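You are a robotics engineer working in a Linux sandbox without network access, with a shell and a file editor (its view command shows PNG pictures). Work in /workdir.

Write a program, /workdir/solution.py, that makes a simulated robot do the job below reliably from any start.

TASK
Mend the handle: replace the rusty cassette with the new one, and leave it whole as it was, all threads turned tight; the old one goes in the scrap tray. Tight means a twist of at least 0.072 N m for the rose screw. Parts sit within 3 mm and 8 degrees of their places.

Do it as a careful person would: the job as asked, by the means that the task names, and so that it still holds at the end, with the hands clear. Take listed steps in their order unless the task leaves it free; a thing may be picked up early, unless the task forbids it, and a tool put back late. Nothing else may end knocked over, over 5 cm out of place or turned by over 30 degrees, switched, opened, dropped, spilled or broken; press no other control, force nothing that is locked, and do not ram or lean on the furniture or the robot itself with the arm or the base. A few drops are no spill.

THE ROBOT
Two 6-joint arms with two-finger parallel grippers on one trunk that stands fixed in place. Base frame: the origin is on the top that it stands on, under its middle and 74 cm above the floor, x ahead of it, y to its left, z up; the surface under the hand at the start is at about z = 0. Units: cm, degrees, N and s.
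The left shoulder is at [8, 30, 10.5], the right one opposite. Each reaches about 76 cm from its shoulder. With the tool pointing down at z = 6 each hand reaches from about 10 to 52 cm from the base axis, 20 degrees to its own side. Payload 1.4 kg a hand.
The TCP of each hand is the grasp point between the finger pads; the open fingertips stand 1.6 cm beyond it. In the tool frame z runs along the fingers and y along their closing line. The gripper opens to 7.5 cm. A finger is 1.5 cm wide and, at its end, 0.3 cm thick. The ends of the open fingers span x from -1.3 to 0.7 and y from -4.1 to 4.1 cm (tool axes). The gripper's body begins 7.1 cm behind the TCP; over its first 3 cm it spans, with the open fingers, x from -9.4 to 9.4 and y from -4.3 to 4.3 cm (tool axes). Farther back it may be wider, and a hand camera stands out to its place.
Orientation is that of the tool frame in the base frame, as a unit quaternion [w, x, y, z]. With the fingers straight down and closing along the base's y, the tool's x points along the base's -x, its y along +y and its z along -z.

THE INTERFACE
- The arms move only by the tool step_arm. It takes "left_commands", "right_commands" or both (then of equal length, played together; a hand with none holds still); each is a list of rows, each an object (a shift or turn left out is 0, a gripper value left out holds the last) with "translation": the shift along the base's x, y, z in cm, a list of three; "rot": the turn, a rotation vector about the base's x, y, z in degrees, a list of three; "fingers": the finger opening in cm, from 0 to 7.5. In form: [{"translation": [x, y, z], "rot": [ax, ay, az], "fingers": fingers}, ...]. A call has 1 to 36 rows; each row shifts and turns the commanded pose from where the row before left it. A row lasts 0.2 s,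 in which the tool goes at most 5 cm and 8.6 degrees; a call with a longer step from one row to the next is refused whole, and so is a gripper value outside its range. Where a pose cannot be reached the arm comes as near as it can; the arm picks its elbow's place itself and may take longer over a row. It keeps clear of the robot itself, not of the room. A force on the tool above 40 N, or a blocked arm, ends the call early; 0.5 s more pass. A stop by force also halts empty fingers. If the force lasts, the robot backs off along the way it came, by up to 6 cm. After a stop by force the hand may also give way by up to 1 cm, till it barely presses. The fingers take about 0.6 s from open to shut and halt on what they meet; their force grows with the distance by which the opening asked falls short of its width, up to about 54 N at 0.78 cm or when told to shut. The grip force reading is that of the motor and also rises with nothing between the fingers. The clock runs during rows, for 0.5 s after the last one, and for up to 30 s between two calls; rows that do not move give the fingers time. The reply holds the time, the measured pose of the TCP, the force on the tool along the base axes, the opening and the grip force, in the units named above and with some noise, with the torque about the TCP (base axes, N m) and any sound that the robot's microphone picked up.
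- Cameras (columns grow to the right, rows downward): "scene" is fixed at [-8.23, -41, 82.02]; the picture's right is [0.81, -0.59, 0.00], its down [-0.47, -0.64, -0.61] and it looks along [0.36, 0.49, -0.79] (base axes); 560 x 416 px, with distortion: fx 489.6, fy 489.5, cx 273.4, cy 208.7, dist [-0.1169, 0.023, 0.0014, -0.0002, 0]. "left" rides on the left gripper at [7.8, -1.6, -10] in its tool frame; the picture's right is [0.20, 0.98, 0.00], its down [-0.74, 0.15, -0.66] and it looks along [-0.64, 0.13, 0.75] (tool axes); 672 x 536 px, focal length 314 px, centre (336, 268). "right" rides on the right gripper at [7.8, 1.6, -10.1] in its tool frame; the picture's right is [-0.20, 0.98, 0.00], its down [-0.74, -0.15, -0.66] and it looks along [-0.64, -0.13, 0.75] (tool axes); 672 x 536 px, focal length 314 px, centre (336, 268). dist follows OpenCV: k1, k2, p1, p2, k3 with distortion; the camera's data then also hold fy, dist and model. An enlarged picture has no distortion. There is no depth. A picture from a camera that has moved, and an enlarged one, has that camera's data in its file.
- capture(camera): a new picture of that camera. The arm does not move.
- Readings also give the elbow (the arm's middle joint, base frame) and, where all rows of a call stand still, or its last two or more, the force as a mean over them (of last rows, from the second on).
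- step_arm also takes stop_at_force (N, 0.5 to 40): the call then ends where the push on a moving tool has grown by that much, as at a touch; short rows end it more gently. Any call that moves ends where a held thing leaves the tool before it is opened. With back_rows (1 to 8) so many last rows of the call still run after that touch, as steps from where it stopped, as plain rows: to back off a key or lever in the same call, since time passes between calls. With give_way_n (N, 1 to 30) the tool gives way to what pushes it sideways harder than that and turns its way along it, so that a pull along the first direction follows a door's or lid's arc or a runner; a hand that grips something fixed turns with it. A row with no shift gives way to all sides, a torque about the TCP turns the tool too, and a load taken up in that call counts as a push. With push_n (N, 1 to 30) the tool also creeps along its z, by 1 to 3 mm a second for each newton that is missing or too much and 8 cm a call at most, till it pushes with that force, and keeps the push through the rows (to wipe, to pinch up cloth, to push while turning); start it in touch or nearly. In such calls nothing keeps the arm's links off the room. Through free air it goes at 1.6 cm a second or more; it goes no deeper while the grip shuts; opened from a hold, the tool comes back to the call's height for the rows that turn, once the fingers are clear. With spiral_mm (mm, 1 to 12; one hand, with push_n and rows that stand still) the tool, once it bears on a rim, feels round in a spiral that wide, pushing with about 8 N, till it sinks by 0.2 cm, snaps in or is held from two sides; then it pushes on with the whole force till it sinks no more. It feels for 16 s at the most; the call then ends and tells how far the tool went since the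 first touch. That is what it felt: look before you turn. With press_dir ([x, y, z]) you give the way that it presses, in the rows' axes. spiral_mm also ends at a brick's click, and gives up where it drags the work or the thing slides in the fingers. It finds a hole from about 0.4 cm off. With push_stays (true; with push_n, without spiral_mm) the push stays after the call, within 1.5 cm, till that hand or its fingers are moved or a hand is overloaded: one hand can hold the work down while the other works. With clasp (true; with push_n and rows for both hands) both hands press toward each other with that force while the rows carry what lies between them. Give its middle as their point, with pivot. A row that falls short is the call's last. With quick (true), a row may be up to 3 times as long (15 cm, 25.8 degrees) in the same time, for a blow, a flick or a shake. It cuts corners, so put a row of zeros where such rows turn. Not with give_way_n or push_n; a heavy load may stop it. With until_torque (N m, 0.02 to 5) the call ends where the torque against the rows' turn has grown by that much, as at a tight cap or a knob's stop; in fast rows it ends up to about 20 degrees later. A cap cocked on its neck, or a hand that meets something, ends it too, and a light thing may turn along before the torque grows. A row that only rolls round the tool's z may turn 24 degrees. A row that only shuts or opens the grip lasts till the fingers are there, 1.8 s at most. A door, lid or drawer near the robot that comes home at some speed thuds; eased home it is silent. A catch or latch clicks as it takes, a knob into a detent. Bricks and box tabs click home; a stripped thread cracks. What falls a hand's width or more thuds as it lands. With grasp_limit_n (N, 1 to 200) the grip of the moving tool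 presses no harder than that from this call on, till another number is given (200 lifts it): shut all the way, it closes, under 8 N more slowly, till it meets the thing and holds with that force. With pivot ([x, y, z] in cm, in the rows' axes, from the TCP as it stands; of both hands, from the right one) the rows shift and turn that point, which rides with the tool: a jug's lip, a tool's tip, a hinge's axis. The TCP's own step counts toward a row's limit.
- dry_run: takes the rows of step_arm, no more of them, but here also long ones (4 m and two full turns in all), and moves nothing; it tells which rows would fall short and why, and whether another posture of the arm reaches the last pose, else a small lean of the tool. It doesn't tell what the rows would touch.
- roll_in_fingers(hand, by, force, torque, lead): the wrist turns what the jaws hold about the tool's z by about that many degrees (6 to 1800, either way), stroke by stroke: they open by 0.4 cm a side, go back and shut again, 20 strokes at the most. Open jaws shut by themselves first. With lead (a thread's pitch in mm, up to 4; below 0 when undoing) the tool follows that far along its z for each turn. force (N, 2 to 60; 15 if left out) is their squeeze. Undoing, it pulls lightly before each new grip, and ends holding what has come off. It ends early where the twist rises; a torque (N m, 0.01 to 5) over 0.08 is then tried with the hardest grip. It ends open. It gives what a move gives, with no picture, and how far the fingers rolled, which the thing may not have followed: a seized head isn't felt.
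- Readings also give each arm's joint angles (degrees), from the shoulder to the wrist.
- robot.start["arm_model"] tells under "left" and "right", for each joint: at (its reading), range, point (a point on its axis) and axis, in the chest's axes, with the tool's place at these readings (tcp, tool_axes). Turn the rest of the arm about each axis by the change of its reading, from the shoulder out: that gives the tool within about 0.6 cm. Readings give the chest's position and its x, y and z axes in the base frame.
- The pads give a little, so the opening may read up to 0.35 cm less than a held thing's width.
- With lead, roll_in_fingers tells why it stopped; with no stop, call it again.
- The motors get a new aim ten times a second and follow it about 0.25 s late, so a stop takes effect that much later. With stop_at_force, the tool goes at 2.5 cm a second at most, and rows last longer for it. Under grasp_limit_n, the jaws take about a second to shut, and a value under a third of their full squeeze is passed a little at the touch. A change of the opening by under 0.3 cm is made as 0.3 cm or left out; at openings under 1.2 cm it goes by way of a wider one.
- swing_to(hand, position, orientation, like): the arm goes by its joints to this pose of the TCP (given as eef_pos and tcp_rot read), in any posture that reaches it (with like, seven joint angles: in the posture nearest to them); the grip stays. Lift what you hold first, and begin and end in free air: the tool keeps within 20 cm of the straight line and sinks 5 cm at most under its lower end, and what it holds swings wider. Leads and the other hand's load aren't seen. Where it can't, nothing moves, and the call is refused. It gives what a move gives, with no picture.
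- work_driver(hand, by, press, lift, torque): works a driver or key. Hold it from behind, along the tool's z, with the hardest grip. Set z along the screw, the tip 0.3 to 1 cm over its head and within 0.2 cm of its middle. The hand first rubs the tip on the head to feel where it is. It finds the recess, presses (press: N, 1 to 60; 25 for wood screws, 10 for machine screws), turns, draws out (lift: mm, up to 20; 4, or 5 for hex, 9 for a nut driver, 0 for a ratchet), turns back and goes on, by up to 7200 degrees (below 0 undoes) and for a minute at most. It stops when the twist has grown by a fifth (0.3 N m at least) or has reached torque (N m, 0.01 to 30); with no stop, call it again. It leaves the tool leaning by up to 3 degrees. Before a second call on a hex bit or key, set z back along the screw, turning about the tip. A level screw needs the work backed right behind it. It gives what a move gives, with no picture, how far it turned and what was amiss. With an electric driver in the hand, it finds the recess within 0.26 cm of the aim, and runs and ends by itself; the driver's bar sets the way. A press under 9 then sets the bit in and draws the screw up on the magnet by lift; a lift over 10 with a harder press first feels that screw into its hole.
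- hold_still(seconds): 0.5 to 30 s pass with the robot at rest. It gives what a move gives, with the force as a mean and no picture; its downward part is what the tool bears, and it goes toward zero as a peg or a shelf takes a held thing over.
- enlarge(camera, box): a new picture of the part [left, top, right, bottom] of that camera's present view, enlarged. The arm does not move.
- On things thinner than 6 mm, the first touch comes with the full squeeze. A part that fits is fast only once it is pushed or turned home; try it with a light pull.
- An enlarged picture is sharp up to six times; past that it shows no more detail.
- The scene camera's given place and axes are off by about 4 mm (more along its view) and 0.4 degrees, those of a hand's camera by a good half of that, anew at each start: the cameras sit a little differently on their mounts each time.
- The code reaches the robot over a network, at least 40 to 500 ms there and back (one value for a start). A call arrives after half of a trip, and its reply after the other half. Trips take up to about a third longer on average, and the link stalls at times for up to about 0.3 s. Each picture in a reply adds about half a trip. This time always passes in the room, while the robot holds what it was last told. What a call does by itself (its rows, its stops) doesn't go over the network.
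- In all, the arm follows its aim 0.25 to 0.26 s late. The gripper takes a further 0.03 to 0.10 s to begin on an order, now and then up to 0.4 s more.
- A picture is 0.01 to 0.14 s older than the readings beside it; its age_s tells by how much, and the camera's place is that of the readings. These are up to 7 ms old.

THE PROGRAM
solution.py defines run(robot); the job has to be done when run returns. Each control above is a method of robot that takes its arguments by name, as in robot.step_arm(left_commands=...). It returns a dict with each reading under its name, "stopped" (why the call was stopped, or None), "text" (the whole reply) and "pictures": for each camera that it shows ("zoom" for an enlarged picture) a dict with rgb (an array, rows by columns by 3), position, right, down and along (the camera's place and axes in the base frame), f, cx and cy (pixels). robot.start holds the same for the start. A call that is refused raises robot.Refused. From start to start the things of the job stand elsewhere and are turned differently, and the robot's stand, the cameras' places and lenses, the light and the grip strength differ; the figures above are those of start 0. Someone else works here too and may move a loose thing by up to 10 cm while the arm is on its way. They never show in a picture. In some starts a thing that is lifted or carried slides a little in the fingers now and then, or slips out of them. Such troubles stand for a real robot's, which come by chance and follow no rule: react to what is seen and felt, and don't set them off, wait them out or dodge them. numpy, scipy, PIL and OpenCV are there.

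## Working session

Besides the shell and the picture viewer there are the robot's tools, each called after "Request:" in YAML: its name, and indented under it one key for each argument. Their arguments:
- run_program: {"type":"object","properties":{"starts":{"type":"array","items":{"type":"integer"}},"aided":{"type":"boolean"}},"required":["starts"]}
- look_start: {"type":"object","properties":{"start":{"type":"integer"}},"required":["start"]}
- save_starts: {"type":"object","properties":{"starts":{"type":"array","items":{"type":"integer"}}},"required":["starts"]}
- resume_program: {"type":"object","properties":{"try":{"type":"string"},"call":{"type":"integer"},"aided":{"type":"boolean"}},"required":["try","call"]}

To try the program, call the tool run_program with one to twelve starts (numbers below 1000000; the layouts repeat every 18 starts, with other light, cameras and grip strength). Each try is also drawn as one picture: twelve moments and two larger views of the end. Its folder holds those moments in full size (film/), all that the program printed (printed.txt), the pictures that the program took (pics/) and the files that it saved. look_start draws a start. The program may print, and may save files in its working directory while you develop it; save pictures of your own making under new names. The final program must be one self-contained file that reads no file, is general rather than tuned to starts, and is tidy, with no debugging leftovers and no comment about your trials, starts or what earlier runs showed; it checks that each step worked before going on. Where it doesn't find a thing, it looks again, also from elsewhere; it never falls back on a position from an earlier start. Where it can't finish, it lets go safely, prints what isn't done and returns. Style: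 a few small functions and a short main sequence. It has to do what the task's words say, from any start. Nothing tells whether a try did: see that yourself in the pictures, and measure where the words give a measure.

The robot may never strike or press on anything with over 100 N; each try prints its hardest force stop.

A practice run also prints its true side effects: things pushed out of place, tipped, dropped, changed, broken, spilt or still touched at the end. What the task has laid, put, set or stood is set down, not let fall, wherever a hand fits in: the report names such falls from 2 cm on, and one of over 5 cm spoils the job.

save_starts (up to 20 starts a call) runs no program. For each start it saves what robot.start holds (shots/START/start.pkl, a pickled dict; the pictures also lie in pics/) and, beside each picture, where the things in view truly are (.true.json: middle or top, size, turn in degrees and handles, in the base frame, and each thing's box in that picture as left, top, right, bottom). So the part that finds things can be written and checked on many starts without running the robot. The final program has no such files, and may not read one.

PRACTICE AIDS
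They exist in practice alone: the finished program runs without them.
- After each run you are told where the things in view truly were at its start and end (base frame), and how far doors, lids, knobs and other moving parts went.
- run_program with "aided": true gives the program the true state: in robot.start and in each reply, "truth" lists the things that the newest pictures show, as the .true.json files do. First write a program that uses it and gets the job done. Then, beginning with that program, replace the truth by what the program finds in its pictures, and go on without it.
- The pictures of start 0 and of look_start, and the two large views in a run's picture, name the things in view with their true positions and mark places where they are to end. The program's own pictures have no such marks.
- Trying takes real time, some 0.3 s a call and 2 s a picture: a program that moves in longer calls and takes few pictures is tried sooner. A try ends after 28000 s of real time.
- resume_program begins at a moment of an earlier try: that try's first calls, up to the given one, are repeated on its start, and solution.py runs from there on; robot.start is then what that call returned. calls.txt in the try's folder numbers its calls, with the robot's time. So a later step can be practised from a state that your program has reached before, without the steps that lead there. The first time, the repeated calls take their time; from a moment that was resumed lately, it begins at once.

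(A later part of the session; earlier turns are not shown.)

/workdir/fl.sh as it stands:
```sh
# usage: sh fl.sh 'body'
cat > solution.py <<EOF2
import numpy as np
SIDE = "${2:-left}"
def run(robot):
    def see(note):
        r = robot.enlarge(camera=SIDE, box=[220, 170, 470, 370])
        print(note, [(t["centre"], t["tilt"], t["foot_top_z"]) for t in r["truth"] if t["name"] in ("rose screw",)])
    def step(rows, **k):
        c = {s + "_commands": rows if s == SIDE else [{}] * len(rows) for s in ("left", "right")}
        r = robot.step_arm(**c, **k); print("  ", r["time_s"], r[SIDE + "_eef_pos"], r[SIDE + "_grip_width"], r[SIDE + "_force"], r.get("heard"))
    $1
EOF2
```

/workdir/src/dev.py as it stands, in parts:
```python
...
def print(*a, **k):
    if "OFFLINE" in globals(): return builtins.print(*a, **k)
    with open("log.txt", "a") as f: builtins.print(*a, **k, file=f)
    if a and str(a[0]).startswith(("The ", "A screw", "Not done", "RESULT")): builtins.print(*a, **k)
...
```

```bash
cd /workdir && grep BENCH runs/105_start296/log.txt | cut -c7-150
```

```text
start 1.8 right -88.0 80.0 (0, 2.8, -90.0, [0.0, 1.8])
spun (0, 3.2, 80.0, [0.0, 1.8])
A 1.8 168 [-0.02 -0.03  0.3 ] 0.73 held (0, 3.3, -112.0, [0.0, 1.8]) free (0, 3.3, -113.0, [0.0, 1.8])
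A 1.8 168 [0.02 0.03 0.16] 0.76 held (0, 3.3, 55.0, [0.0, 1.8]) free (0, 3.3, 61.0, [0.0, 1.8])
A 1.8 168 [-0.03  0.03  0.18] 0.76 held (1, 3.3, -130.0, [0.0, 1.8]) free (0, 3.3, -128.0, [0.0, 1.8])
A 1.8 168 [-0.02  0.03  0.28] 0.73 held (0, 3.3, 42.0, [0.0, 1.8]) free (0, 3.3, 41.0, [0.0, 1.8])
E 1.8 80 [0.01 0.01 0.17] 0.76 held (0, 3.3, 121.0, [0.0, 1.8]) free (0, 3.3, 121.0, [0.0, 1.8])
E 1.8 80 [ 0.06 -0.07  0.2 ] 0.73 held (0, 3.3, -160.0, [0.0, 1.8]) free (0, 3.3, -161.0, [0.0, 1.8])
E 1.8 80 [-0.01  0.    0.15] 0.76 held (1, 3.3, -78.0, [0.0, 1.8]) free (0, 3.3, -79.0, [0.0, 1.8])
E 1.8 80 [-0.01 -0.01  0.03] 0.76 held (0, 3.3, 1.0, [0.0, 1.8]) free (0, 3.3, 1.0, [0.0, 1.8])
A 1.8 168 [-0.06  0.01  0.17] 0.78 held (1, 3.3, 172.0, [0.0, 1.8]) free (0, 3.3, 174.0, [0.0, 1.8])
A 1.8 168 [-0.06  0.    0.28] 0.73 held (1, 3.3, -19.0, [0.0, 1.8]) free (0, 3.3, -20.0, [0.0, 1.8])
A 1.8 168 [-0.05  0.02  0.32] 0.73 held (1, 3.3, 148.0, [0.0, 1.8]) free (0, 3.3, 145.0, [0.0, 1.8])
A 1.8 168 [0.   0.   0.29] 0.76 held (2, 3.3, -43.0, [0.0, 1.7]) free (0, 3.3, -49.0, [0.0, 1.8])
B 1.8 168 [-0.09  0.    0.23] 0.73 held (0, 3.3, 118.0, [0.0, 1.8]) free (0, 3.3, 123.0, [0.0, 1.8])
B 1.8 168 [ 0.02 -0.03  0.28] 0.73 held (0, 3.3, -67.0, [0.0, 1.8]) free (0, 3.3, -74.0, [0.0, 1.8])
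B 1.8 168 [-0.    0.03  0.25] 0.73 held (1, 3.3, 92.0, [0.1, 1.8]) free (0, 3.3, 80.0, [0.0, 1.8])
B 1.8 168 [-0.07  0.    0.27] 0.73 held (1, 3.3, -110.0, [0.0, 1.8]) free (0, 3.3, -118.0, [0.0, 1.8])
C 1.8 168 [-0.01 -0.    0.15] 0.84 held (0, 3.3, 47.0, [0.0, 1.8]) free (0, 3.3, 47.0, [0.0, 1.8])
C 1.8 168 [-0.06  0.03  0.15] 0.84 held (0, 3.3, -142.0, [0.0, 1.8]) free (0, 3.3, -142.0, [0.0, 1.8])
C 1.8 168 [-0.16  0.05 -0.01] 0.84 held (0, 3.3, 30.0, [0.0, 1.8]) free (0, 3.3, 31.0, [0.0, 1.8])
C 1.8 168 [-0.03 -0.    0.08] 0.84 held (0, 3.3, -158.0, [0.0, 1.8]) free (0, 3.3, -158.0, [0.0, 1.8])
D 1.8 168 [ 0.03  0.02 -0.01] 0.84 held (0, 3.3, 10.0, [0.0, 1.8]) free (0, 3.3, 10.0, [0.0, 1.8])
D 1.8 168 [-0.06  0.03  0.  ] 0.84 held (0, 3.3, -177.0, [0.0, 1.8]) free (0, 3.3, -177.0, [0.0, 1.8])
D 1.8 168 [-0.04  0.01  0.06] 0.84 held (0, 3.3, -12.0, [0.0, 1.8]) free (0, 3.3, -12.0, [0.0, 1.8])
D 1.8 168 [-0.07  0.01  0.22] 0.81 held (0, 3.3, 159.0, [0.0, 1.8]) free (0, 3.3, 170.0, [0.0, 1.8])
start -1.8 left -80.0 88.0 (0, 2.8, -90.0, [0.0, -1.8])
spun (0, 3.2, 78.0, [0.0, -1.8])
A -1.8 168 [-0.16  0.    0.07] 0.73 held (0, 3.3, -117.0, [0.0, -1.8]) free (0, 3.3, -117.0, [0.0, -1.8])
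A -1.8 168 [-0.07  0.01 -0.02] 0.76 held (1, 3.3, 50.0, [0.0, -1.8]) free (0, 3.3, 50.0, [0.0, -1.8])
A -1.8 168 [-0.1   0.03  0.1 ] 0.76 held (1, 3.4, -146.0, [0.0, -1.8]) free (0, 3.3, -146.0, [0.0, -1.8])
A -1.8 168 [-0.09  0.01  0.09] 0.76 held (0, 3.4, 18.0, [0.0, -1.8]) free (0, 3.3, 18.0, [0.0, -1.8])
E -1.8 80 [-0.11  0.08 -0.25] 0.76 held (1, 3.3, 100.0, [0.0, -1.8]) free (0, 3.3, 83.0, [0.0, -1.8])
E -1.8 80 [-0.16  0.13 -0.27] 0.76 held (0, 3.3, 84.0, [0.0, -1.8]) free (0, 3.3, 84.0, [0.0, -1.8])
E -1.8 80 [-0.13  0.12 -0.18] 0.76 held (0, 3.3, 84.0, [0.0, -1.8]) free (0, 3.3, 84.0, [0.0, -1.8])
E -1.8 80 [-0.2   0.15 -0.09] 0.76 held (0, 3.3, 84.0, [0.0, -1.8]) free (0, 3.3, 84.0, [0.0, -1.8])
A -1.8 168 [-0.01 -0.02  0.12] 0.76 held (0, 3.3, 84.0, [0.0, -1.8]) free (0, 3.3, 84.0, [0.0, -1.8])
A -1.8 168 [-0.06  0.01  0.02] 0.76 held (0, 3.3, 84.0, [0.0, -1.8]) free (0, 3.3, 84.0, [0.0, -1.8])
A -1.8 168 [-0.07  0.02  0.08] 0.76 held (0, 3.3, 84.0, [0.0, -1.8]) free (0, 3.3, 84.0, [0.0, -1.8])
A -1.8 168 [-0.11  0.02  0.1 ] 0.76 held (0, 3.3, 84.0, [0.0, -1.8]) free (0, 3.3, 84.0, [0.0, -1.8])
B -1.8 168 [-0.28  0.04  0.05] 0.76 held (0, 3.3, 84.0, [0.0, -1.8]) free (0, 3.3, 84.0, [0.0, -1.8])
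B -1.8 168 [-0.22  0.02  0.05] 0.76 held (0, 3.3, 84.0, [0.0, -1.8]) free (0, 3.3, 84.0, [0.0, -1.8])
B -1.8 168 [-0.14  0.07 -0.19] 0.78 held (0, 3.3, 84.0, [0.0, -1.8]) free (0, 3.3, 84.0, [0.0, -1.8])
B -1.8 168 [-0.16  0.07 -0.17] 0.78 held (0, 3.3, 84.0, [0.0, -1.8]) free (0, 3.3, 84.0, [0.0, -1.8])
C -1.8 168 [-0.03  0.04  0.01] 0.78 held (0, 3.3, 84.0, [0.0, -1.8]) free (0, 3.3, 84.0, [0.0, -1.8])
C -1.8 168 [-0.03  0.04 -0.03] 0.78 held (0, 3.3, 84.0, [0.0, -1.8]) free (0, 3.3, 84.0, [0.0, -1.8])
C -1.8 168 [-0.13  0.03 -0.02] 0.78 held (0, 3.3, 84.0, [0.0, -1.8]) free (0, 3.3, 84.0, [0.0, -1.8])
C -1.8 168 [-0.05  0.02 -0.04] 0.78 held (0, 3.3, 85.0, [0.0, -1.8]) free (0, 3.3, 85.0, [0.0, -1.8])
D -1.8 168 [-0.12 -0.04 -0.05] 0.78 held (1, 3.3, -107.0, [0.0, -1.8]) free (0, 3.3, -108.0, [0.0, -1.8])
D -1.8 168 [-0.1  -0.04 -0.06] 0.78 held (0, 3.3, 64.0, [0.0, -1.8]) free (0, 3.3, 64.0, [0.0, -1.8])
D -1.8 168 [-0.11 -0.03 -0.02] 0.78 held (0, 3.3, -125.0, [0.0, -1.8]) free (0, 3.3, -124.0, [0.0, -1.8])
D -1.8 168 [-0.15 -0.02 -0.13] 0.87 held (0, 3.3, 46.0, [0.0, -1.8]) free (0, 3.3, 46.0, [0.0, -1.8])
```

```bash
cd /workdir && awk '/BENCH start -1.8/,0' runs/105_start296/log.txt | grep -v '^$' | sed -n 20,75p | cut -c1-190
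```

```text
  | back [ 0.09 -0.02 -0.04] [-0.3 -0.8  0.7]
BENCH A -1.8 168 [-0.07  0.01 -0.02] 0.76 held (1, 3.3, 50.0, [0.0, -1.8]) free (0, 3.3, 50.0, [0.0, -1.8])
  | back [-0.02 -0.08  0.06] [ 0.4 -0.2 -0.5]
BENCH A -1.8 168 [-0.1   0.03  0.1 ] 0.76 held (1, 3.4, -146.0, [0.0, -1.8]) free (0, 3.3, -146.0, [0.0, -1.8])
  | back [ 0.03 -0.08  0.09] [ 0.2 -1.2  0.7]
BENCH A -1.8 168 [-0.09  0.01  0.09] 0.76 held (0, 3.4, 18.0, [0.0, -1.8]) free (0, 3.3, 18.0, [0.0, -1.8])
  | back [ 0.06 -0.14  0.03] [ 0.  -1.5  0.8]   door NOT SEEN left 1
  | back [ 0.02 -0.01 -0.15] [ 0.5 -0.3  0.5]
BENCH E -1.8 80 [-0.11  0.08 -0.25] 0.76 held (1, 3.3, 100.0, [0.0, -1.8]) free (0, 3.3, 83.0, [0.0, -1.8])
  | back [-0.01  0.12 -0.21] [-0.4  0.2  0.1]
BENCH E -1.8 80 [-0.16  0.13 -0.27] 0.76 held (0, 3.3, 84.0, [0.0, -1.8]) free (0, 3.3, 84.0, [0.0, -1.8])
  | back [-0.13 -0.05 -0.  ] [ 0.1 -2.4  0.1]
BENCH E -1.8 80 [-0.13  0.12 -0.18] 0.76 held (0, 3.3, 84.0, [0.0, -1.8]) free (0, 3.3, 84.0, [0.0, -1.8])
  | back [-0.01  0.06 -0.09] [ 0.3 -0.9  0. ]
BENCH E -1.8 80 [-0.2   0.15 -0.09] 0.76 held (0, 3.3, 84.0, [0.0, -1.8]) free (0, 3.3, 84.0, [0.0, -1.8])
  | back [-0.04  0.06 -0.1 ] [ 0.2 -1.3  0.7]   door left 3 of 3 0.3 [ 0.01 -0.01 -0.01] [-0.   -0.01  0.01]
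  | back [-0.03 -0.09  0.06] [-0.1 -1.8 -0.3]
BENCH A -1.8 168 [-0.01 -0.02  0.12] 0.76 held (0, 3.3, 84.0, [0.0, -1.8]) free (0, 3.3, 84.0, [0.0, -1.8])
  | back [-0.1  -0.01  0.07] [ 0.4 -0.7 -0.3]
BENCH A -1.8 168 [-0.06  0.01  0.02] 0.76 held (0, 3.3, 84.0, [0.0, -1.8]) free (0, 3.3, 84.0, [0.0, -1.8])
  | back [ 0.04 -0.05  0.1 ] [ 0.4 -0.7 -0.1]
BENCH A -1.8 168 [-0.07  0.02  0.08] 0.76 held (0, 3.3, 84.0, [0.0, -1.8]) free (0, 3.3, 84.0, [0.0, -1.8])
  | back [-0.02 -0.11  0.08] [ 0.4 -0.6 -0.2]
BENCH A -1.8 168 [-0.11  0.02  0.1 ] 0.76 held (0, 3.3, 84.0, [0.0, -1.8]) free (0, 3.3, 84.0, [0.0, -1.8])
  | back [ 0.05 -0.    0.07] [-0.3 -0.6  0.6]
BENCH B -1.8 168 [-0.28  0.04  0.05] 0.76 held (0, 3.3, 84.0, [0.0, -1.8]) free (0, 3.3, 84.0, [0.0, -1.8])
  | back [-0.04 -0.2   0.13] [ 0.1 -1.6 -0.6]
BENCH B -1.8 168 [-0.22  0.02  0.05] 0.76 held (0, 3.3, 84.0, [0.0, -1.8]) free (0, 3.3, 84.0, [0.0, -1.8])
  | back [-0.07  0.02  0.02] [ 0.5 -1.2 -0.6]
BENCH B -1.8 168 [-0.14  0.07 -0.19] 0.78 held (0, 3.3, 84.0, [0.0, -1.8]) free (0, 3.3, 84.0, [0.0, -1.8])
  | back [-0.06  0.03  0.1 ] [ 0.2 -1.3  0.7]
BENCH B -1.8 168 [-0.16  0.07 -0.17] 0.78 held (0, 3.3, 84.0, [0.0, -1.8]) free (0, 3.3, 84.0, [0.0, -1.8])
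  | back [-0.05 -0.09 -0.04] [-0.8 -1.   0.1]
BENCH C -1.8 168 [-0.03  0.04  0.01] 0.78 held (0, 3.3, 84.0, [0.0, -1.8]) free (0, 3.3, 84.0, [0.0, -1.8])
  | back [-0.06 -0.07 -0.02] [ 0.1 -1.4 -0.4]
BENCH C -1.8 168 [-0.03  0.04 -0.03] 0.78 held (0, 3.3, 84.0, [0.0, -1.8]) free (0, 3.3, 84.0, [0.0, -1.8])
  | back [-0.02  0.01  0.  ] [ 0.5 -1.1 -0.9]
BENCH C -1.8 168 [-0.13  0.03 -0.02] 0.78 held (0, 3.3, 84.0, [0.0, -1.8]) free (0, 3.3, 84.0, [0.0, -1.8])
  | back [-0.1  -0.06  0.03] [-0.1 -1.   1. ]
BENCH C -1.8 168 [-0.05  0.02 -0.04] 0.78 held (0, 3.3, 85.0, [0.0, -1.8]) free (0, 3.3, 85.0, [0.0, -1.8])
  | back [-0.16  0.05  0.07] [-0.9 -0.7 -0.4]
BENCH D -1.8 168 [-0.12 -0.04 -0.05] 0.78 held (1, 3.3, -107.0, [0.0, -1.8]) free (0, 3.3, -108.0, [0.0, -1.8])
  | back [-0.11 -0.04  0.04] [ 1.4 -2.   0.3]
BENCH D -1.8 168 [-0.1  -0.04 -0.06] 0.78 held (0, 3.3, 64.0, [0.0, -1.8]) free (0, 3.3, 64.0, [0.0, -1.8])
  | back [-0.04 -0.02  0.02] [ 0.3 -0.9  0.3]
BENCH D -1.8 168 [-0.11 -0.03 -0.02] 0.78 held (0, 3.3, -125.0, [0.0, -1.8]) free (0, 3.3, -124.0, [0.0, -1.8])
  | back [-0.11  0.09  0.06] [-0.8  1.7 -0.8]
BENCH D -1.8 168 [-0.15 -0.02 -0.13] 0.87 held (0, 3.3, 46.0, [0.0, -1.8]) free (0, 3.3, 46.0, [0.0, -1.8])
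  | back [-0.02 -0.05  0.02] [ 0.6 -0.6  0.4]=== STEP 8 bring after call 390 t 824.5
Not done, as bench done: lift off the plate, scrap the rusty cassette, fit the new cassette, fit the plate, tighten the first screw, tighten the second screw, press on the cover, press on th
RESULT ended 834.0
```

```bash
cd /workdir && grep -l "does not come off" runs/09*/log.txt | head
```

```text
(no output)
```

Request:
run_program:
  starts: [286,287,288,289,290,291,292,293,294,295,297]
  aided: true

```text
start 286: the program ran to its end; ended at 715 s after 446 calls; force stops 0; side effects: none; picture: runs/106_start286/film.png
truly, at the start (base frame, cm): new cassette middle [38.4, -22.4, 0.5], turned 113.0 degrees; rose cover middle [33.0, 2.5, 4.8], turned -90.0 degrees; door lever middle [33.0, 7.4, 8.1], turned -90.0 degrees; handle scrap top [49.2, 31.5, 0.4], turned -104.0 degrees; scrap tray middle [49.2, 31.5, 1.1], turned -104.0 degrees; cross screwdriver middle [20.4, 26.7, 1.5], turned -63.0 degrees; door handle leaflet middle [60.8, -1.0, 13.3], turned -98.0 degrees
truly, at the end (base frame, cm): new cassette middle [38.4, -22.4, 0.5], turned 113.0 degrees; rose plate middle [33.0, 2.5, 4.9], turned -90.0 degrees; rose screw middle [33.0, 4.3, 4.7], turned -102.0 degrees; rose screw middle [33.0, 0.7, 4.7], turned -54.0 degrees; rose cover middle [29.0, 9.5, 4.8], turned -120.0 degrees; door lever middle [27.6, -0.4, 2.8], turned -90.0 degrees; rusty cassette middle [33.0, 2.5, 4.0], turned -90.0 degrees; handle scrap top [49.2, 31.5, 0.4], turned -104.0 degrees; cross screwdriver middle [20.4, 26.7, 1.5], turned -63.0 degrees; scrap tray middle [49.2, 31.5, 1.1], turned -104.0 degrees
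Not done, as bench done: lift off the plate, scrap the rusty cassette, fit the new cassette, fit the plate, tighten the first screw, tighten the second screw, press on the cover, press on the lever.
RESULT ended 715.0

start 287: the program ran to its end; ended at 795 s after 434 calls; force stops 0; side effects: none; picture: runs/106_start287/film.png
truly, at the start (base frame, cm): new cassette middle [27.1, -38.9, 0.5], turned 119.0 degrees; rose cover middle [33.0, -17.5, 4.8], turned -90.0 degrees; door lever middle [33.0, -12.6, 8.1], turned -90.0 degrees; handle scrap top [50.7, 11.6, 0.4], turned -58.0 degrees; door handle leaflet middle [61.9, -22.7, 13.3], turned -106.0 degrees; scrap tray middle [50.7, 11.6, 1.1], turned -58.0 degrees
truly, at the end (base frame, cm): new cassette middle [27.1, -38.9, 0.5], turned 119.0 degrees; rose plate middle [33.0, -17.5, 4.9], turned -90.0 degrees; rose screw middle [33.0, -15.7, 4.7], turned -33.0 degrees; rose screw middle [33.0, -19.3, 4.7], turned 103.0 degrees; rose cover middle [29.0, -10.4, 4.8], turned -60.0 degrees; door lever middle [27.5, -20.7, 2.8], turned -90.0 degrees; rusty cassette middle [33.0, -17.5, 4.0], turned -90.0 degrees; handle scrap top [50.7, 11.6, 0.4], turned -58.0 degrees; door handle leaflet middle [61.9, -22.7, 13.3], turned -106.0 degrees
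Not done, as bench done: lift off the plate, scrap the rusty cassette, fit the new cassette, fit the plate, tighten the first screw, tighten the second screw, press on the cover, press on the lever.
RESULT ended 795.3

start 288: the program ran to its end; ended at 823 s after 443 calls; force stops 0; side effects: none; picture: runs/106_start288/film.png
truly, at the start (base frame, cm): new cassette middle [25.3, -23.7, 0.5], turned 161.0 degrees; rose cover middle [23.0, -12.5, 4.8], turned -90.0 degrees; door lever middle [23.0, -7.6, 8.1], turned -90.0 degrees; handle scrap top [33.6, 15.8, 0.4], turned -76.0 degrees; scrap tray middle [33.6, 15.8, 1.1], turned -76.0 degrees; door handle leaflet middle [54.1, 4.1, 13.3], turned -96.0 degrees; cross screwdriver middle [12.7, 7.0, 1.5], turned -109.0 degrees
truly, at the end (base frame, cm): new cassette middle [25.3, -23.7, 0.5], turned 161.0 degrees; rose plate middle [23.0, -12.5, 4.9], turned -90.0 degrees; rose screw middle [23.0, -10.7, 4.7], turned -145.0 degrees; rose screw middle [23.0, -14.3, 4.7], turned 41.0 degrees; door lever middle [17.4, -15.6, 2.8], turned -90.0 degrees; rusty cassette middle [23.0, -12.5, 4.0], turned -90.0 degrees; handle scrap top [33.6, 15.8, 0.4], turned -76.0 degrees; scrap tray middle [33.6, 15.8, 1.1], turned -76.0 degrees; cross screwdriver middle [12.7, 7.0, 1.5], turned -109.0 degrees
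Not done, as bench done: lift off the plate, scrap the rusty cassette, fit the new cassette, fit the plate, tighten the first screw, tighten the second screw, press on the cover, press on the lever.
RESULT ended 822.4

start 289: the program ran to its end; ended at 695 s after 397 calls; force stops 0; side effects: none; picture: runs/106_start289/film.png
truly, at the start (base frame, cm): new cassette middle [22.5, -20.5, 0.5], turned 69.0 degrees; rose cover middle [28.0, -2.5, 4.8], turned -90.0 degrees; door lever middle [28.0, 2.4, 8.1], turned -90.0 degrees; handle scrap top [38.5, 27.8, 0.4], turned -76.0 degrees; scrap tray middle [38.5, 27.8, 1.1], turned -76.0 degrees; cross screwdriver middle [19.6, 22.6, 1.5], turned -113.0 degrees; door handle leaflet middle [57.5, -4.6, 13.3], turned -97.0 degrees
truly, at the end (base frame, cm): new cassette middle [22.5, -20.5, 0.5], turned 69.0 degrees; rose plate middle [28.0, -2.5, 4.9], turned -90.0 degrees; rose screw middle [28.0, -0.7, 4.7], turned -99.0 degrees; rose screw middle [28.0, -4.3, 4.7], turned -154.0 degrees; rose cover middle [24.0, 4.5, 4.8], turned -90.0 degrees; door lever middle [22.4, -5.5, 2.8], turned -90.0 degrees; rusty cassette middle [28.0, -2.5, 4.0], turned -90.0 degrees; handle scrap top [38.5, 27.8, 0.4], turned -76.0 degrees; cross screwdriver middle [19.6, 22.6, 1.5], turned -113.0 degrees; scrap tray middle [38.5, 27.8, 1.1], turned -76.0 degrees
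Not done, as bench done: lift off the plate, scrap the rusty cassette, fit the new cassette, fit the plate, tighten the first screw, tighten the second screw, press on the cover, press on the lever.
RESULT ended 695.4

start 290: the program ran to its end; ended at 827 s after 402 calls; force stops 0; side effects: none; picture: runs/106_start290/film.png
truly, at the start (base frame, cm): new cassette middle [36.4, -33.1, 0.5], turned 167.0 degrees; rose cover middle [33.0, -22.5, 4.8], turned -90.0 degrees; door lever middle [33.0, -17.6, 8.1], turned -90.0 degrees; cross screwdriver middle [32.1, 7.4, 1.5], turned -118.0 degrees; door handle leaflet middle [67.3, -19.7, 13.3], turned -91.0 degrees; scrap tray middle [49.9, 2.8, 1.1], turned -82.0 degrees
truly, at the end (base frame, cm): new cassette middle [36.4, -33.1, 0.5], turned 167.0 degrees; rose plate middle [33.0, -22.5, 4.9], turned -90.0 degrees; rose screw middle [33.0, -20.7, 4.7], turned -26.0 degrees; rose screw middle [33.0, -24.3, 4.7], turned -82.0 degrees; rose cover middle [29.0, -15.5, 4.8], turned -60.0 degrees; door lever middle [27.4, -25.5, 2.8], turned -90.0 degrees; rusty cassette middle [33.0, -22.5, 4.0], turned -90.0 degrees; cross screwdriver middle [32.1, 7.4, 1.5], turned -118.0 degrees
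Not done, as bench done: lift off the plate, scrap the rusty cassette, fit the new cassette, fit the plate, tighten the first screw, tighten the second screw, press on the cover, press on the lever.
RESULT ended 827.0

start 291: the program ran to its end; ended at 683 s after 410 calls; force stops 0; side effects: none; picture: runs/106_start291/film.png
truly, at the start (base frame, cm): new cassette middle [31.5, -44.4, 0.5], turned -88.0 degrees; rose cover middle [23.0, -17.5, 4.8], turned -90.0 degrees; door lever middle [23.0, -12.6, 8.1], turned -90.0 degrees; scrap tray middle [31.2, 17.5, 1.1], turned -98.0 degrees; door handle leaflet middle [53.7, -8.4, 13.3], turned -101.0 degrees; cross screwdriver middle [11.0, 10.6, 1.5], turned -94.0 degrees
truly, at the end (base frame, cm): new cassette middle [31.5, -44.4, 0.5], turned -88.0 degrees; rose plate middle [23.0, -17.5, 4.9], turned -90.0 degrees; rose screw middle [23.0, -15.7, 4.7], turned -29.0 degrees; rose screw middle [23.0, -19.3, 4.7], turned -23.0 degrees; rose cover middle [19.0, -10.6, 4.8], turned -90.0 degrees; door lever middle [17.4, -20.2, 2.8], turned -90.0 degrees; rusty cassette middle [23.0, -17.5, 4.0], turned -90.0 degrees; handle scrap top [31.2, 17.5, 0.4], turned -98.0 degrees; scrap tray middle [31.2, 17.5, 1.1], turned -98.0 degrees; cross screwdriver middle [11.0, 10.6, 1.5], turned -94.0 degrees
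Not done, as bench done: lift off the plate, scrap the rusty cassette, fit the new cassette, fit the plate, tighten the first screw, tighten the second screw, press on the cover, press on the lever.
RESULT ended 683.1

start 292: the program ran to its end; ended at 721 s after 450 calls; force stops 0; side effects: none; picture: runs/106_start292/film.png
truly, at the start (base frame, cm): new cassette middle [13.8, -6.8, 0.5], turned -51.0 degrees; rose cover middle [28.0, -2.5, 4.8], turned -90.0 degrees; door lever middle [28.0, 2.4, 8.1], turned -90.0 degrees; handle scrap top [36.3, 20.9, 0.4], turned -111.0 degrees; scrap tray middle [36.3, 20.9, 1.1], turned -111.0 degrees; cross screwdriver middle [21.3, 31.2, 1.5], turned -109.0 degrees; door handle leaflet middle [57.9, 0.4, 13.3], turned -80.0 degrees
truly, at the end (base frame, cm): new cassette middle [13.8, -6.8, 0.5], turned -51.0 degrees; rose plate middle [28.0, -2.5, 4.9], turned -90.0 degrees; rose screw middle [28.0, -0.7, 4.7], turned 180.0 degrees; rose screw middle [28.0, -4.3, 4.7], turned 130.0 degrees; rose cover middle [24.1, 4.5, 4.8], turned -91.0 degrees; door lever middle [33.7, -5.6, 2.8], turned -90.0 degrees; rusty cassette middle [28.0, -2.5, 4.0], turned -90.0 degrees; handle scrap top [36.3, 20.9, 0.4], turned -111.0 degrees; cross screwdriver middle [21.3, 31.2, 1.5], turned -109.0 degrees; scrap tray middle [36.3, 20.9, 1.1], turned -111.0 degrees
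Not done, as bench done: lift off the plate, scrap the rusty cassette, fit the new cassette, fit the plate, tighten the first screw, tighten the second screw, press on the cover, press on the lever.
RESULT ended 721.0

start 293: the program ran to its end; ended at 792 s after 463 calls; force stops 0; side effects: none; picture: runs/106_start293/film.png
truly, at the start (base frame, cm): new cassette middle [19.7, -23.1, 0.5], turned -162.0 degrees; rose cover middle [33.0, -7.5, 4.8], turned -90.0 degrees; door lever middle [33.0, -2.6, 8.1], turned -90.0 degrees; handle scrap top [46.1, 24.4, 0.4], turned -105.0 degrees; scrap tray middle [46.1, 24.4, 1.1], turned -105.0 degrees; cross screwdriver middle [20.1, 12.4, 1.5], turned -58.0 degrees; door handle leaflet middle [65.0, -11.7, 13.3], turned -97.0 degrees
truly, at the end (base frame, cm): new cassette middle [19.7, -23.1, 0.5], turned -162.0 degrees; rose plate middle [33.0, -7.5, 4.9], turned -90.0 degrees; rose screw middle [33.0, -5.7, 4.7], turned 144.0 degrees; rose screw middle [33.0, -9.3, 4.7], turned -115.0 degrees; rose cover middle [29.1, -0.5, 4.8], turned -89.0 degrees; door lever middle [27.6, -10.5, 2.8], turned -92.0 degrees; rusty cassette middle [33.0, -7.5, 4.0], turned -90.0 degrees; handle scrap top [46.1, 24.4, 0.4], turned -105.0 degrees; scrap tray middle [46.1, 24.4, 1.1], turned -105.0 degrees; cross screwdriver middle [20.1, 12.4, 1.5], turned -58.0 degrees
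Not done, as bench done: lift off the plate, scrap the rusty cassette, fit the new cassette, fit the plate, tighten the first screw, tighten the second screw, press on the cover, press on the lever.
RESULT ended 792.0

start 294: the program ran to its end; ended at 827 s after 430 calls; force stops 0; side effects: none; picture: runs/106_start294/film.png
truly, at the start (base frame, cm): new cassette middle [45.7, -30.2, 0.5], turned 122.0 degrees; rose cover middle [33.0, -7.5, 4.8], turned -90.0 degrees; door lever middle [33.0, -2.6, 8.1], turned -90.0 degrees; handle scrap top [47.9, 10.0, 0.4], turned -84.0 degrees; cross screwdriver middle [21.7, 20.5, 1.5], turned -128.0 degrees; scrap tray middle [47.9, 10.0, 1.1], turned -84.0 degrees; door handle leaflet middle [68.7, -3.9, 13.3], turned -92.0 degrees
truly, at the end (base frame, cm): new cassette middle [45.7, -30.2, 0.5], turned 122.0 degrees; rose plate middle [33.0, -7.5, 4.9], turned -90.0 degrees; rose screw middle [33.0, -5.7, 4.7], turned 138.0 degrees; rose screw middle [33.0, -9.3, 4.7], turned 164.0 degrees; rose cover middle [29.0, -0.5, 4.8], turned -90.0 degrees; door lever middle [27.5, -10.6, 2.8], turned -92.0 degrees; rusty cassette middle [33.0, -7.5, 4.0], turned -90.0 degrees; handle scrap top [47.9, 10.0, 0.4], turned -84.0 degrees; cross screwdriver middle [21.7, 20.5, 1.5], turned -128.0 degrees
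Not done, as bench done: lift off the plate, scrap the rusty cassette, fit the new cassette, fit the plate, tighten the first screw, tighten the second screw, press on the cover, press on the lever.
RESULT ended 827.1

start 295: the program ran to its end; ended at 735 s after 442 calls; force stops 0; side effects: none; picture: runs/106_start295/film.png
truly, at the start (base frame, cm): new cassette middle [17.6, -20.1, 0.5], turned 5.0 degrees; rose cover middle [33.0, -7.5, 4.8], turned -90.0 degrees; door lever middle [33.0, -2.6, 8.1], turned -90.0 degrees; handle scrap top [45.1, 23.2, 0.4], turned -109.0 degrees; scrap tray middle [45.1, 23.2, 1.1], turned -109.0 degrees; cross screwdriver middle [18.9, 16.7, 1.5], turned -115.0 degrees; door handle leaflet middle [64.3, -7.8, 13.3], turned -86.0 degrees
truly, at the end (base frame, cm): new cassette middle [17.6, -20.1, 0.5], turned 5.0 degrees; rose plate middle [33.0, -7.5, 4.9], turned -90.0 degrees; rose screw middle [33.0, -5.7, 4.7], turned -67.0 degrees; rose screw middle [33.0, -9.3, 4.7], turned 64.0 degrees; rose cover middle [29.1, -0.6, 4.8], turned -90.0 degrees; door lever middle [27.5, -10.7, 2.8], turned -90.0 degrees; rusty cassette middle [33.0, -7.5, 4.0], turned -90.0 degrees; handle scrap top [45.1, 23.2, 0.4], turned -109.0 degrees; cross screwdriver middle [18.9, 16.7, 1.5], turned -115.0 degrees; scrap tray middle [45.1, 23.2, 1.1], turned -109.0 degrees
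Not done, as bench done: lift off the plate, scrap the rusty cassette, fit the new cassette, fit the plate, tighten the first screw, tighten the second screw, press on the cover, press on the lever.
RESULT ended 735.2

start 297: the program ran to its end; ended at 771 s after 431 calls; force stops 0; side effects: none; picture: runs/106_start297/film.png
truly, at the start (base frame, cm): rose cover middle [33.0, -7.5, 4.8], turned -90.0 degrees; door lever middle [33.0, -2.6, 8.1], turned -90.0 degrees; handle scrap top [41.6, 19.9, 0.4], turned -116.0 degrees; scrap tray middle [41.6, 19.9, 1.1], turned -116.0 degrees; cross screwdriver middle [26.9, 26.5, 1.5], turned -66.0 degrees; door handle leaflet middle [61.3, 6.0, 13.3], turned -90.0 degrees
truly, at the end (base frame, cm): new cassette middle [31.0, -16.8, 0.5], turned 157.0 degrees; rose plate middle [33.0, -7.5, 4.9], turned -90.0 degrees; rose screw middle [33.0, -5.7, 4.7], turned -163.0 degrees; rose screw middle [33.0, -9.3, 4.7], turned -99.0 degrees; rose cover middle [29.0, -0.5, 4.8], turned -120.0 degrees; door lever middle [38.8, -10.6, 2.8], turned -91.0 degrees; rusty cassette middle [33.0, -7.5, 4.0], turned -90.0 degrees; handle scrap top [41.6, 19.9, 0.4], turned -116.0 degrees; cross screwdriver middle [26.9, 26.5, 1.5], turned -66.0 degrees; scrap tray middle [41.6, 19.9, 1.1], turned -116.0 degrees
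Not done, as bench done: lift off the plate, scrap the rusty cassette, fit the new cassette, fit the plate, tighten the first screw, tighten the second screw, press on the cover, press on the lever.
RESULT ended 770.5
```

```bash
cd /workdir && cat > t43.py <<'EOF'
import sys, glob, re, numpy as np, collections
stat = collections.defaultdict(list)
for f in sorted(sum((glob.glob(f"runs/{r}_start*/log.txt") for r in sys.argv[1:]), [])):
    line, prev = "", None
    for l in open(f):
        if l.startswith("BENCH start"):
            if line: print(line)
            line = f[9:17] + " " + " ".join(l.split()[2:6]); k = 0
        elif l.startswith("BENCH spun"): prev = eval(l[11:])[2]; last = ""
        elif l.startswith("BENCH"):
            m = re.match(r"BENCH (\w+) (\S+) (\d+) \[(.*?)\] (\S+) held (.*) free (.*)", l)
            name, span, held, free = m[1], int(m[3]), eval(m[6]), eval(m[7])
            if name != last: line += " |" + name; last = name
            if held is None or free is None: line += " None"; continue
            turned = (held[2] - prev - span + 180) % 360 - 180; prev = free[2]
            line += f" {held[0]}" + ("^" if held[1] > 3.35 else "") + (f"/{free[0]}" if free[0] else "") + ("!" if free[1] > 3.35 else "") + ("L" if abs(turned) > 25 else "")
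            stat[name].append((held[0], held[1] > 3.35, free[0], abs(turned) > 25, turned if abs(turned) < 25 else 0, (free[2] - held[2] + 180) % 360 - 180))
    print(line)
for k, v in sorted(stat.items()):
    v = np.array(v, float); print(k, len(v), "tilt mean %.1f max %d >=4: %d, high %d, free tilt>=3 %d, locked %d, slip %.1f, jump rms %.1f" % (v[:, 0].mean(), v[:, 0].max(), (v[:, 0] >= 4).sum(), v[:, 1].sum(), (v[:, 2] >= 3).sum(), v[:, 3].sum(), v[:, 4].mean(), v[:, 5].std()))
EOF
python3 t43.py 105 106
```

```text
start296 1.8 right -88.0 80.0 |A 0 0 1 0 |E 0 0 1 0 |A 1 1 1 2 |B 0 0 1 1 |C 0 0 0 0 |D 0 0 0 0
start296 -1.8 left -80.0 88.0 |A 0 1 1^ 0^ |E 1 0L 0L 0L |A 0L 0L 0L 0L |B 0L 0L 0L 0L |C 0L 0L 0L 0L |D 1 0 0 0
start286 1.8 left -88.0 -8.0 |A 0 0 1 0 0 0 1 1 0 |E 1 1 1 0 |A 1 1 1 0 |B 1 0 1 0 |C 0 0 0 0 |D 0 0 1 1
start286 -1.8 left -64.0 88.0 |A 0 0 0 1 0L |E 0L 0L 0L 0L |A 0L 0L 0L 0L |B 0L 0L 0L 0L |C 0L 0L 0L 0L |D 0L 0L 0L 0L
start287 1.8 right -88.0 56.0 |A 1 1 1 2 1 |E 1 0 0 1 |A 0 1 1 1 |B 1 0 0 0 |C 0 0 0 0 |D 0 0 0 0
start287 -1.8 right -8.0 88.0 |A 0 0 1 1 2 0 0 |E 1 1 0 0 |A 0 1 1^ 1 |B 0 0 1 0 |C 0 0 1 0 |D 0 0 0 0
start288 1.8 right -88.0 80.0 |A 0 1 0 0 |E 2 1 0 1 |A 1 1 1 1 |B 0 1 1 0 |C 0 0 0 0 |D 0 0 0 0
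start288 -1.8 right 16.0 88.0 |A 0 0 0 0 0 1 1^ 1 1^ 1 |E 0 1 1 0 |A 1^ 1 0 1 |B 1 0 1 1 |C 0 0 0 1 |D 0 0 0 0
start289 1.8 right -88.0 72.0 |A 0 1 1 1 1 |E 0 0 0 1 |A 0 1 1 1 |B 1 1 1 1 |C 1 0 0 0 |D 1 1 1 1
start289 -1.8 left -80.0 88.0 |A 0 0 1^ 1 |E 1 1 1 1 |A 0 1 1 1 |B 1 0 0 0 |C 0 0 0 0 |D 0 0 0 0
start290 1.8 right -88.0 48.0 |A 0 0 1 1 0 |E 1 1 1 0 |A 2 1 1 0 |B 0 0 0 1 |C 0 0 1 0 |D 0 0 1 0
start290 -1.8 right -16.0 88.0 |A 0 0 1 1 2 1 3 |E 1 1 2 2 |A 2 1 2 1 |B 1 2 2 1 |C 1 1 1 0 |D 1 1 1 0
start291 1.8 right -88.0 72.0 |A 0 0 1 1 1 |E 0 1 1 1 |A 0 0 1 0 |B 1 1 1 1 |C 0 0 0 0 |D 0 0 0 0
start291 -1.8 right 0.0 88.0 |A 0 0 1 1 1 1 0 1 |E 1 0 3 2 |A 1 0 2 0 |B 1 1 0 1 |C 1 1 1 1 |D 0 0 1 0
start292 1.8 right -88.0 80.0 |A 0 1 0 1 |E 1 1 1 1 |A 1 1 1 1 |B 1 2 1 1 |C 0 0 0 0 |D 1 1 1 1
start292 -1.8 left -80.0 0.0 |A 0 0 0 0 0 1 0 0 0^ |E 1 0 1 0 |A 0 0 0 1^ |B 0 1 0 0 |C 0 0 2 0 |D 0 0 0 0
start293 1.8 right -88.0 64.0 |A 1 1 1 0 1 |E 1 1 1 0 |A 1 1 1 1 |B 2 1 1 0 |C 1 1 1 0 |D 1 0 1 1
start293 -1.8 right 8.0 88.0 |A 0 0 0 2^ 0^ 1 1 1 1 |E 1 1 0 0 |A 2 1 0 1^ |B 1 0 0 1 |C 0 0 0 0^ |D 1 0 1 1
start294 1.8 right -88.0 64.0 |A 1 0 1 0 1 |E 1 2 1 1 |A 1 1 1 1 |B 1 1 1 1 |C 0 1 1 1 |D 0 0 0 0
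start294 -1.8 right 8.0 88.0 |A 0 0 0 0 0 1 2 0 1 |E 1 1 2 0 |A 1 3 1 1 |B 1 0 0 0 |C 0 0 1^ 0^ |D 1 0 0 1
start295 1.8 right -88.0 72.0 |A 1 1 1 1 0 |E 0 1 1 1 |A 0 0 0 1 |B 1 1 1 1 |C 0 0 0 0 |D 0 0 0 0
start295 -1.8 right 16.0 88.0 |A 0 0 0 0 1^ 0 0 0 1 1 |E 1 0 1 1 |A 0 2 1 1^ |B 1 2 1 2 |C 0 0 0 0 |D 1 1 0 1
start297 1.8 right -88.0 64.0 |A 0 1 0 1 0 |E 0 1 0 1 |A 0 0 0 0 |B 0 1 1 1 |C 0 0 0 0 |D 0 0 0 0
start297 -1.8 right 8.0 88.0 |A 0 0 1 1 1 0 0 0 1 |E 0 1 1 2 |A 1 1 1 2 |B 1 1 1 1 |C 0 0 0 0 |D 0 0 1 1
A 248 tilt mean 0.6 max 3 >=4: 0, high 14, free tilt>=3 0, locked 9, slip 0.4, jump rms 2.7
B 96 tilt mean 0.7 max 2 >=4: 0, high 0, free tilt>=3 0, locked 8, slip 0.5, jump rms 5.0
C 96 tilt mean 0.2 max 2 >=4: 0, high 3, free tilt>=3 0, locked 8, slip 0.2, jump rms 1.3
D 96 tilt mean 0.3 max 1 >=4: 0, high 0, free tilt>=3 0, locked 4, slip -0.1, jump rms 2.9
E 96 tilt mean 0.7 max 3 >=4: 0, high 0, free tilt>=3 0, locked 7, slip -0.4, jump rms 2.5
```

```bash
cd /workdir && awk '/BENCH start -1.8/,0' runs/106_start286/log.txt | grep BENCH | head -9 | cut -c1-150; grep -n "STEP" runs/106_start286/log.txt | cut -c1-200 | tail -3; tail -22 runs/106_start286/calls.txt | tr '\n' ';'
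```

```text
BENCH start -1.8 left -64.0 88.0 (0, 2.8, -90.0, [0.0, -1.8])
BENCH spun (0, 3.2, 60.0, [0.0, -1.8])
BENCH A -1.8 152 [-0.04  0.06  0.13] 0.72 held (0, 3.3, -150.0, [0.0, -1.8]) free (0, 3.3, -150.0, [0.0, -1.8])
BENCH A -1.8 152 [-0.06 -0.03 -0.01] 0.76 held (0, 3.3, 1.0, [0.0, -1.8]) free (0, 3.3, 2.0, [0.0, -1.8])
BENCH A -1.8 152 [0.05 0.01 0.04] 0.76 held (0, 3.3, 158.0, [0.0, -1.8]) free (0, 3.3, 162.0, [0.0, -1.8])
BENCH A -1.8 152 [-0.02  0.   -0.07] 0.76 held (1, 3.3, -44.0, [0.0, -1.8]) free (0, 3.3, -56.0, [0.0, -1.8])
BENCH A -1.8 152 [-0.31  0.1   0.22] 0.74 held (0, 3.3, -54.0, [0.0, -1.8]) free (0, 3.3, -55.0, [0.0, -1.8])
BENCH E -1.8 80 [-0.11  0.2   0.1 ] 0.76 held (0, 3.3, -54.0, [0.0, -1.8]) free (0, 3.3, -54.0, [0.0, -1.8])
BENCH E -1.8 80 [-0.05  0.16  0.09] 0.76 held (0, 3.3, -54.0, [0.0, -1.8]) free (0, 3.3, -55.0, [0.0, -1.8])
43:=== STEP 6 tries after call 77 t 99.8
138:  | back [-0.03  0.11  0.02] [ 0.1  0.8 -0.4]=== STEP 7 tries after call 268 t 416.0
218:  | back [ 0.01  0.06 -0.02] [ 0.7 -1.   0.8]=== STEP 8 bring after call 443 t 707.1
425 677.7 s enlarge;426 680.9 s step_arm;427 681.0 s enlarge;428 684.3 s step_arm;429 684.3 s enlarge;430 687.6 s step_arm;431 687.6 s enlarge;432 690.5 s step_arm;433 690.6 s enlarge;434 693.8 s step_arm;435 693.9 s enlarge;436 697.1 s step_arm;437 697.2 s enlarge;438 700.4 s step_arm;439 701.4 s step_arm;440 702.4 s step_arm;441 702.5 s enlarge;442 704.7 s step_arm;443 707.1 s step_arm;444 708.5 s step_arm;445 709.8 s step_arm;446 715.0 s step_arm;
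```

```bash
cd /workdir; sh fl.sh 'see("before")'
```

```text
(no output)
```

Request:
resume_program:
  try: "099_start296"
  call: 195
  aided: true

```text
start 296: the program ran to its end; ended at 474 s after 1 calls; force stops 0; side effects: none; picture: runs/107_start296/film.png
truly, at the start (base frame, cm): new cassette middle [29.6, -14.8, 0.5], turned 86.0 degrees; rose cover middle [28.0, -2.5, 4.8], turned -90.0 degrees; door lever middle [28.0, 2.4, 8.1], turned -90.0 degrees; handle scrap top [40.9, 28.2, 0.4], turned -97.0 degrees; scrap tray middle [40.9, 28.2, 1.1], turned -97.0 degrees; cross screwdriver middle [20.7, 29.5, 1.5], turned -122.0 degrees; door handle leaflet middle [61.0, 2.5, 13.3], turned -98.0 degrees
truly, at the end (base frame, cm): new cassette middle [29.6, -14.8, 0.5], turned 86.0 degrees; rose plate middle [28.0, -2.5, 4.9], turned -91.0 degrees; rose screw middle [28.0, -0.7, 4.7], turned -17.0 degrees; rose screw middle [28.1, -4.4, 4.9], turned 23.0 degrees; rose cover middle [24.1, 4.6, 4.8], turned -90.0 degrees; door lever middle [22.4, -5.6, 2.8], turned -90.0 degrees; rusty cassette middle [28.0, -2.5, 4.0], turned -91.0 degrees; handle scrap top [40.9, 28.2, 0.4], turned -97.0 degrees; door handle leaflet middle [61.0, 2.5, 13.3], turned -98.0 degrees; scrap tray middle [40.9, 28.2, 1.1], turned -97.0 degrees; cross screwdriver middle [20.7, 29.5, 1.5], turned -122.0 degrees
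before [([28.0, -0.7, 4.7], 0, [3.3, 6.2]), ([28.1, -4.4, 4.9], 18, [3.3, 6.5])]
```

Request:
resume_program:
  try: "099_start296"
  call: 194
  aided: true

```text
start 296: the program ran to its end; ended at 470 s after 1 calls; force stops 0; side effects: handle screw1 is still touched; picture: runs/108_start296/film.png
truly, at the start (base frame, cm): new cassette middle [29.6, -14.8, 0.5], turned 86.0 degrees; rose cover middle [28.0, -2.5, 4.8], turned -90.0 degrees; door lever middle [28.0, 2.4, 8.1], turned -90.0 degrees; handle scrap top [40.9, 28.2, 0.4], turned -97.0 degrees; scrap tray middle [40.9, 28.2, 1.1], turned -97.0 degrees; cross screwdriver middle [20.7, 29.5, 1.5], turned -122.0 degrees; door handle leaflet middle [61.0, 2.5, 13.3], turned -98.0 degrees
truly, at the end (base frame, cm): new cassette middle [29.6, -14.8, 0.5], turned 86.0 degrees; rose plate middle [28.0, -2.5, 4.9], turned -90.0 degrees; rose screw middle [28.0, -0.7, 4.7], turned -17.0 degrees; rose screw middle [28.1, -4.2, 5.1], turned 24.0 degrees; rose cover middle [24.1, 4.6, 4.8], turned -90.0 degrees; door lever middle [22.4, -5.6, 2.8], turned -90.0 degrees; rusty cassette middle [28.0, -2.5, 4.0], turned -90.0 degrees; handle scrap top [40.9, 28.2, 0.4], turned -97.0 degrees; door handle leaflet middle [61.0, 2.5, 13.3], turned -98.0 degrees; scrap tray middle [40.9, 28.2, 1.1], turned -97.0 degrees; cross screwdriver middle [20.7, 29.5, 1.5], turned -122.0 degrees
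before [([28.0, -0.7, 4.7], 0, [3.3, 6.2]), ([28.1, -4.2, 5.1], 1, [3.6, 6.5])]
```

```bash
cd /workdir && cat > t44.py <<'EOF'
import glob, re, numpy as np
def steps(a, b): return np.linspace(a, b, int(abs(b - a) / 24) + 2)
for f in sorted(glob.glob("runs/10[56]_start*/log.txt")):
    out_ = []
    for l in open(f):
        if l.startswith("BENCH start"):
            w = l.split(); yaws = steps(float(w[4]), float(w[5])); y0 = eval(l[l.index("("):])[2]
            out = 0
            while out < 5.4: out += np.ptp(yaws[np.argmax(abs(yaws) < 52):] if out < .3 else yaws) / 360
        elif l.startswith("BENCH spun"):
            out_.append(round((y0 + out * 360 - eval(l[11:])[2] + 180) % 360 - 180))
    print(f[9:17], out_, end="; ")
EOF
python3 t44.py
```

```text
start296 [4, 6]; start286 [9, 4]; start287 [9, 16]; start288 [1, 13]; start289 [20, 10]; start290 [11, 14]; start291 [12, 14]; start292 [3, 13]; start293 [9, 10]; start294 [5, 15]; start295 [1, 21]; start297 [5, 16]; 
```

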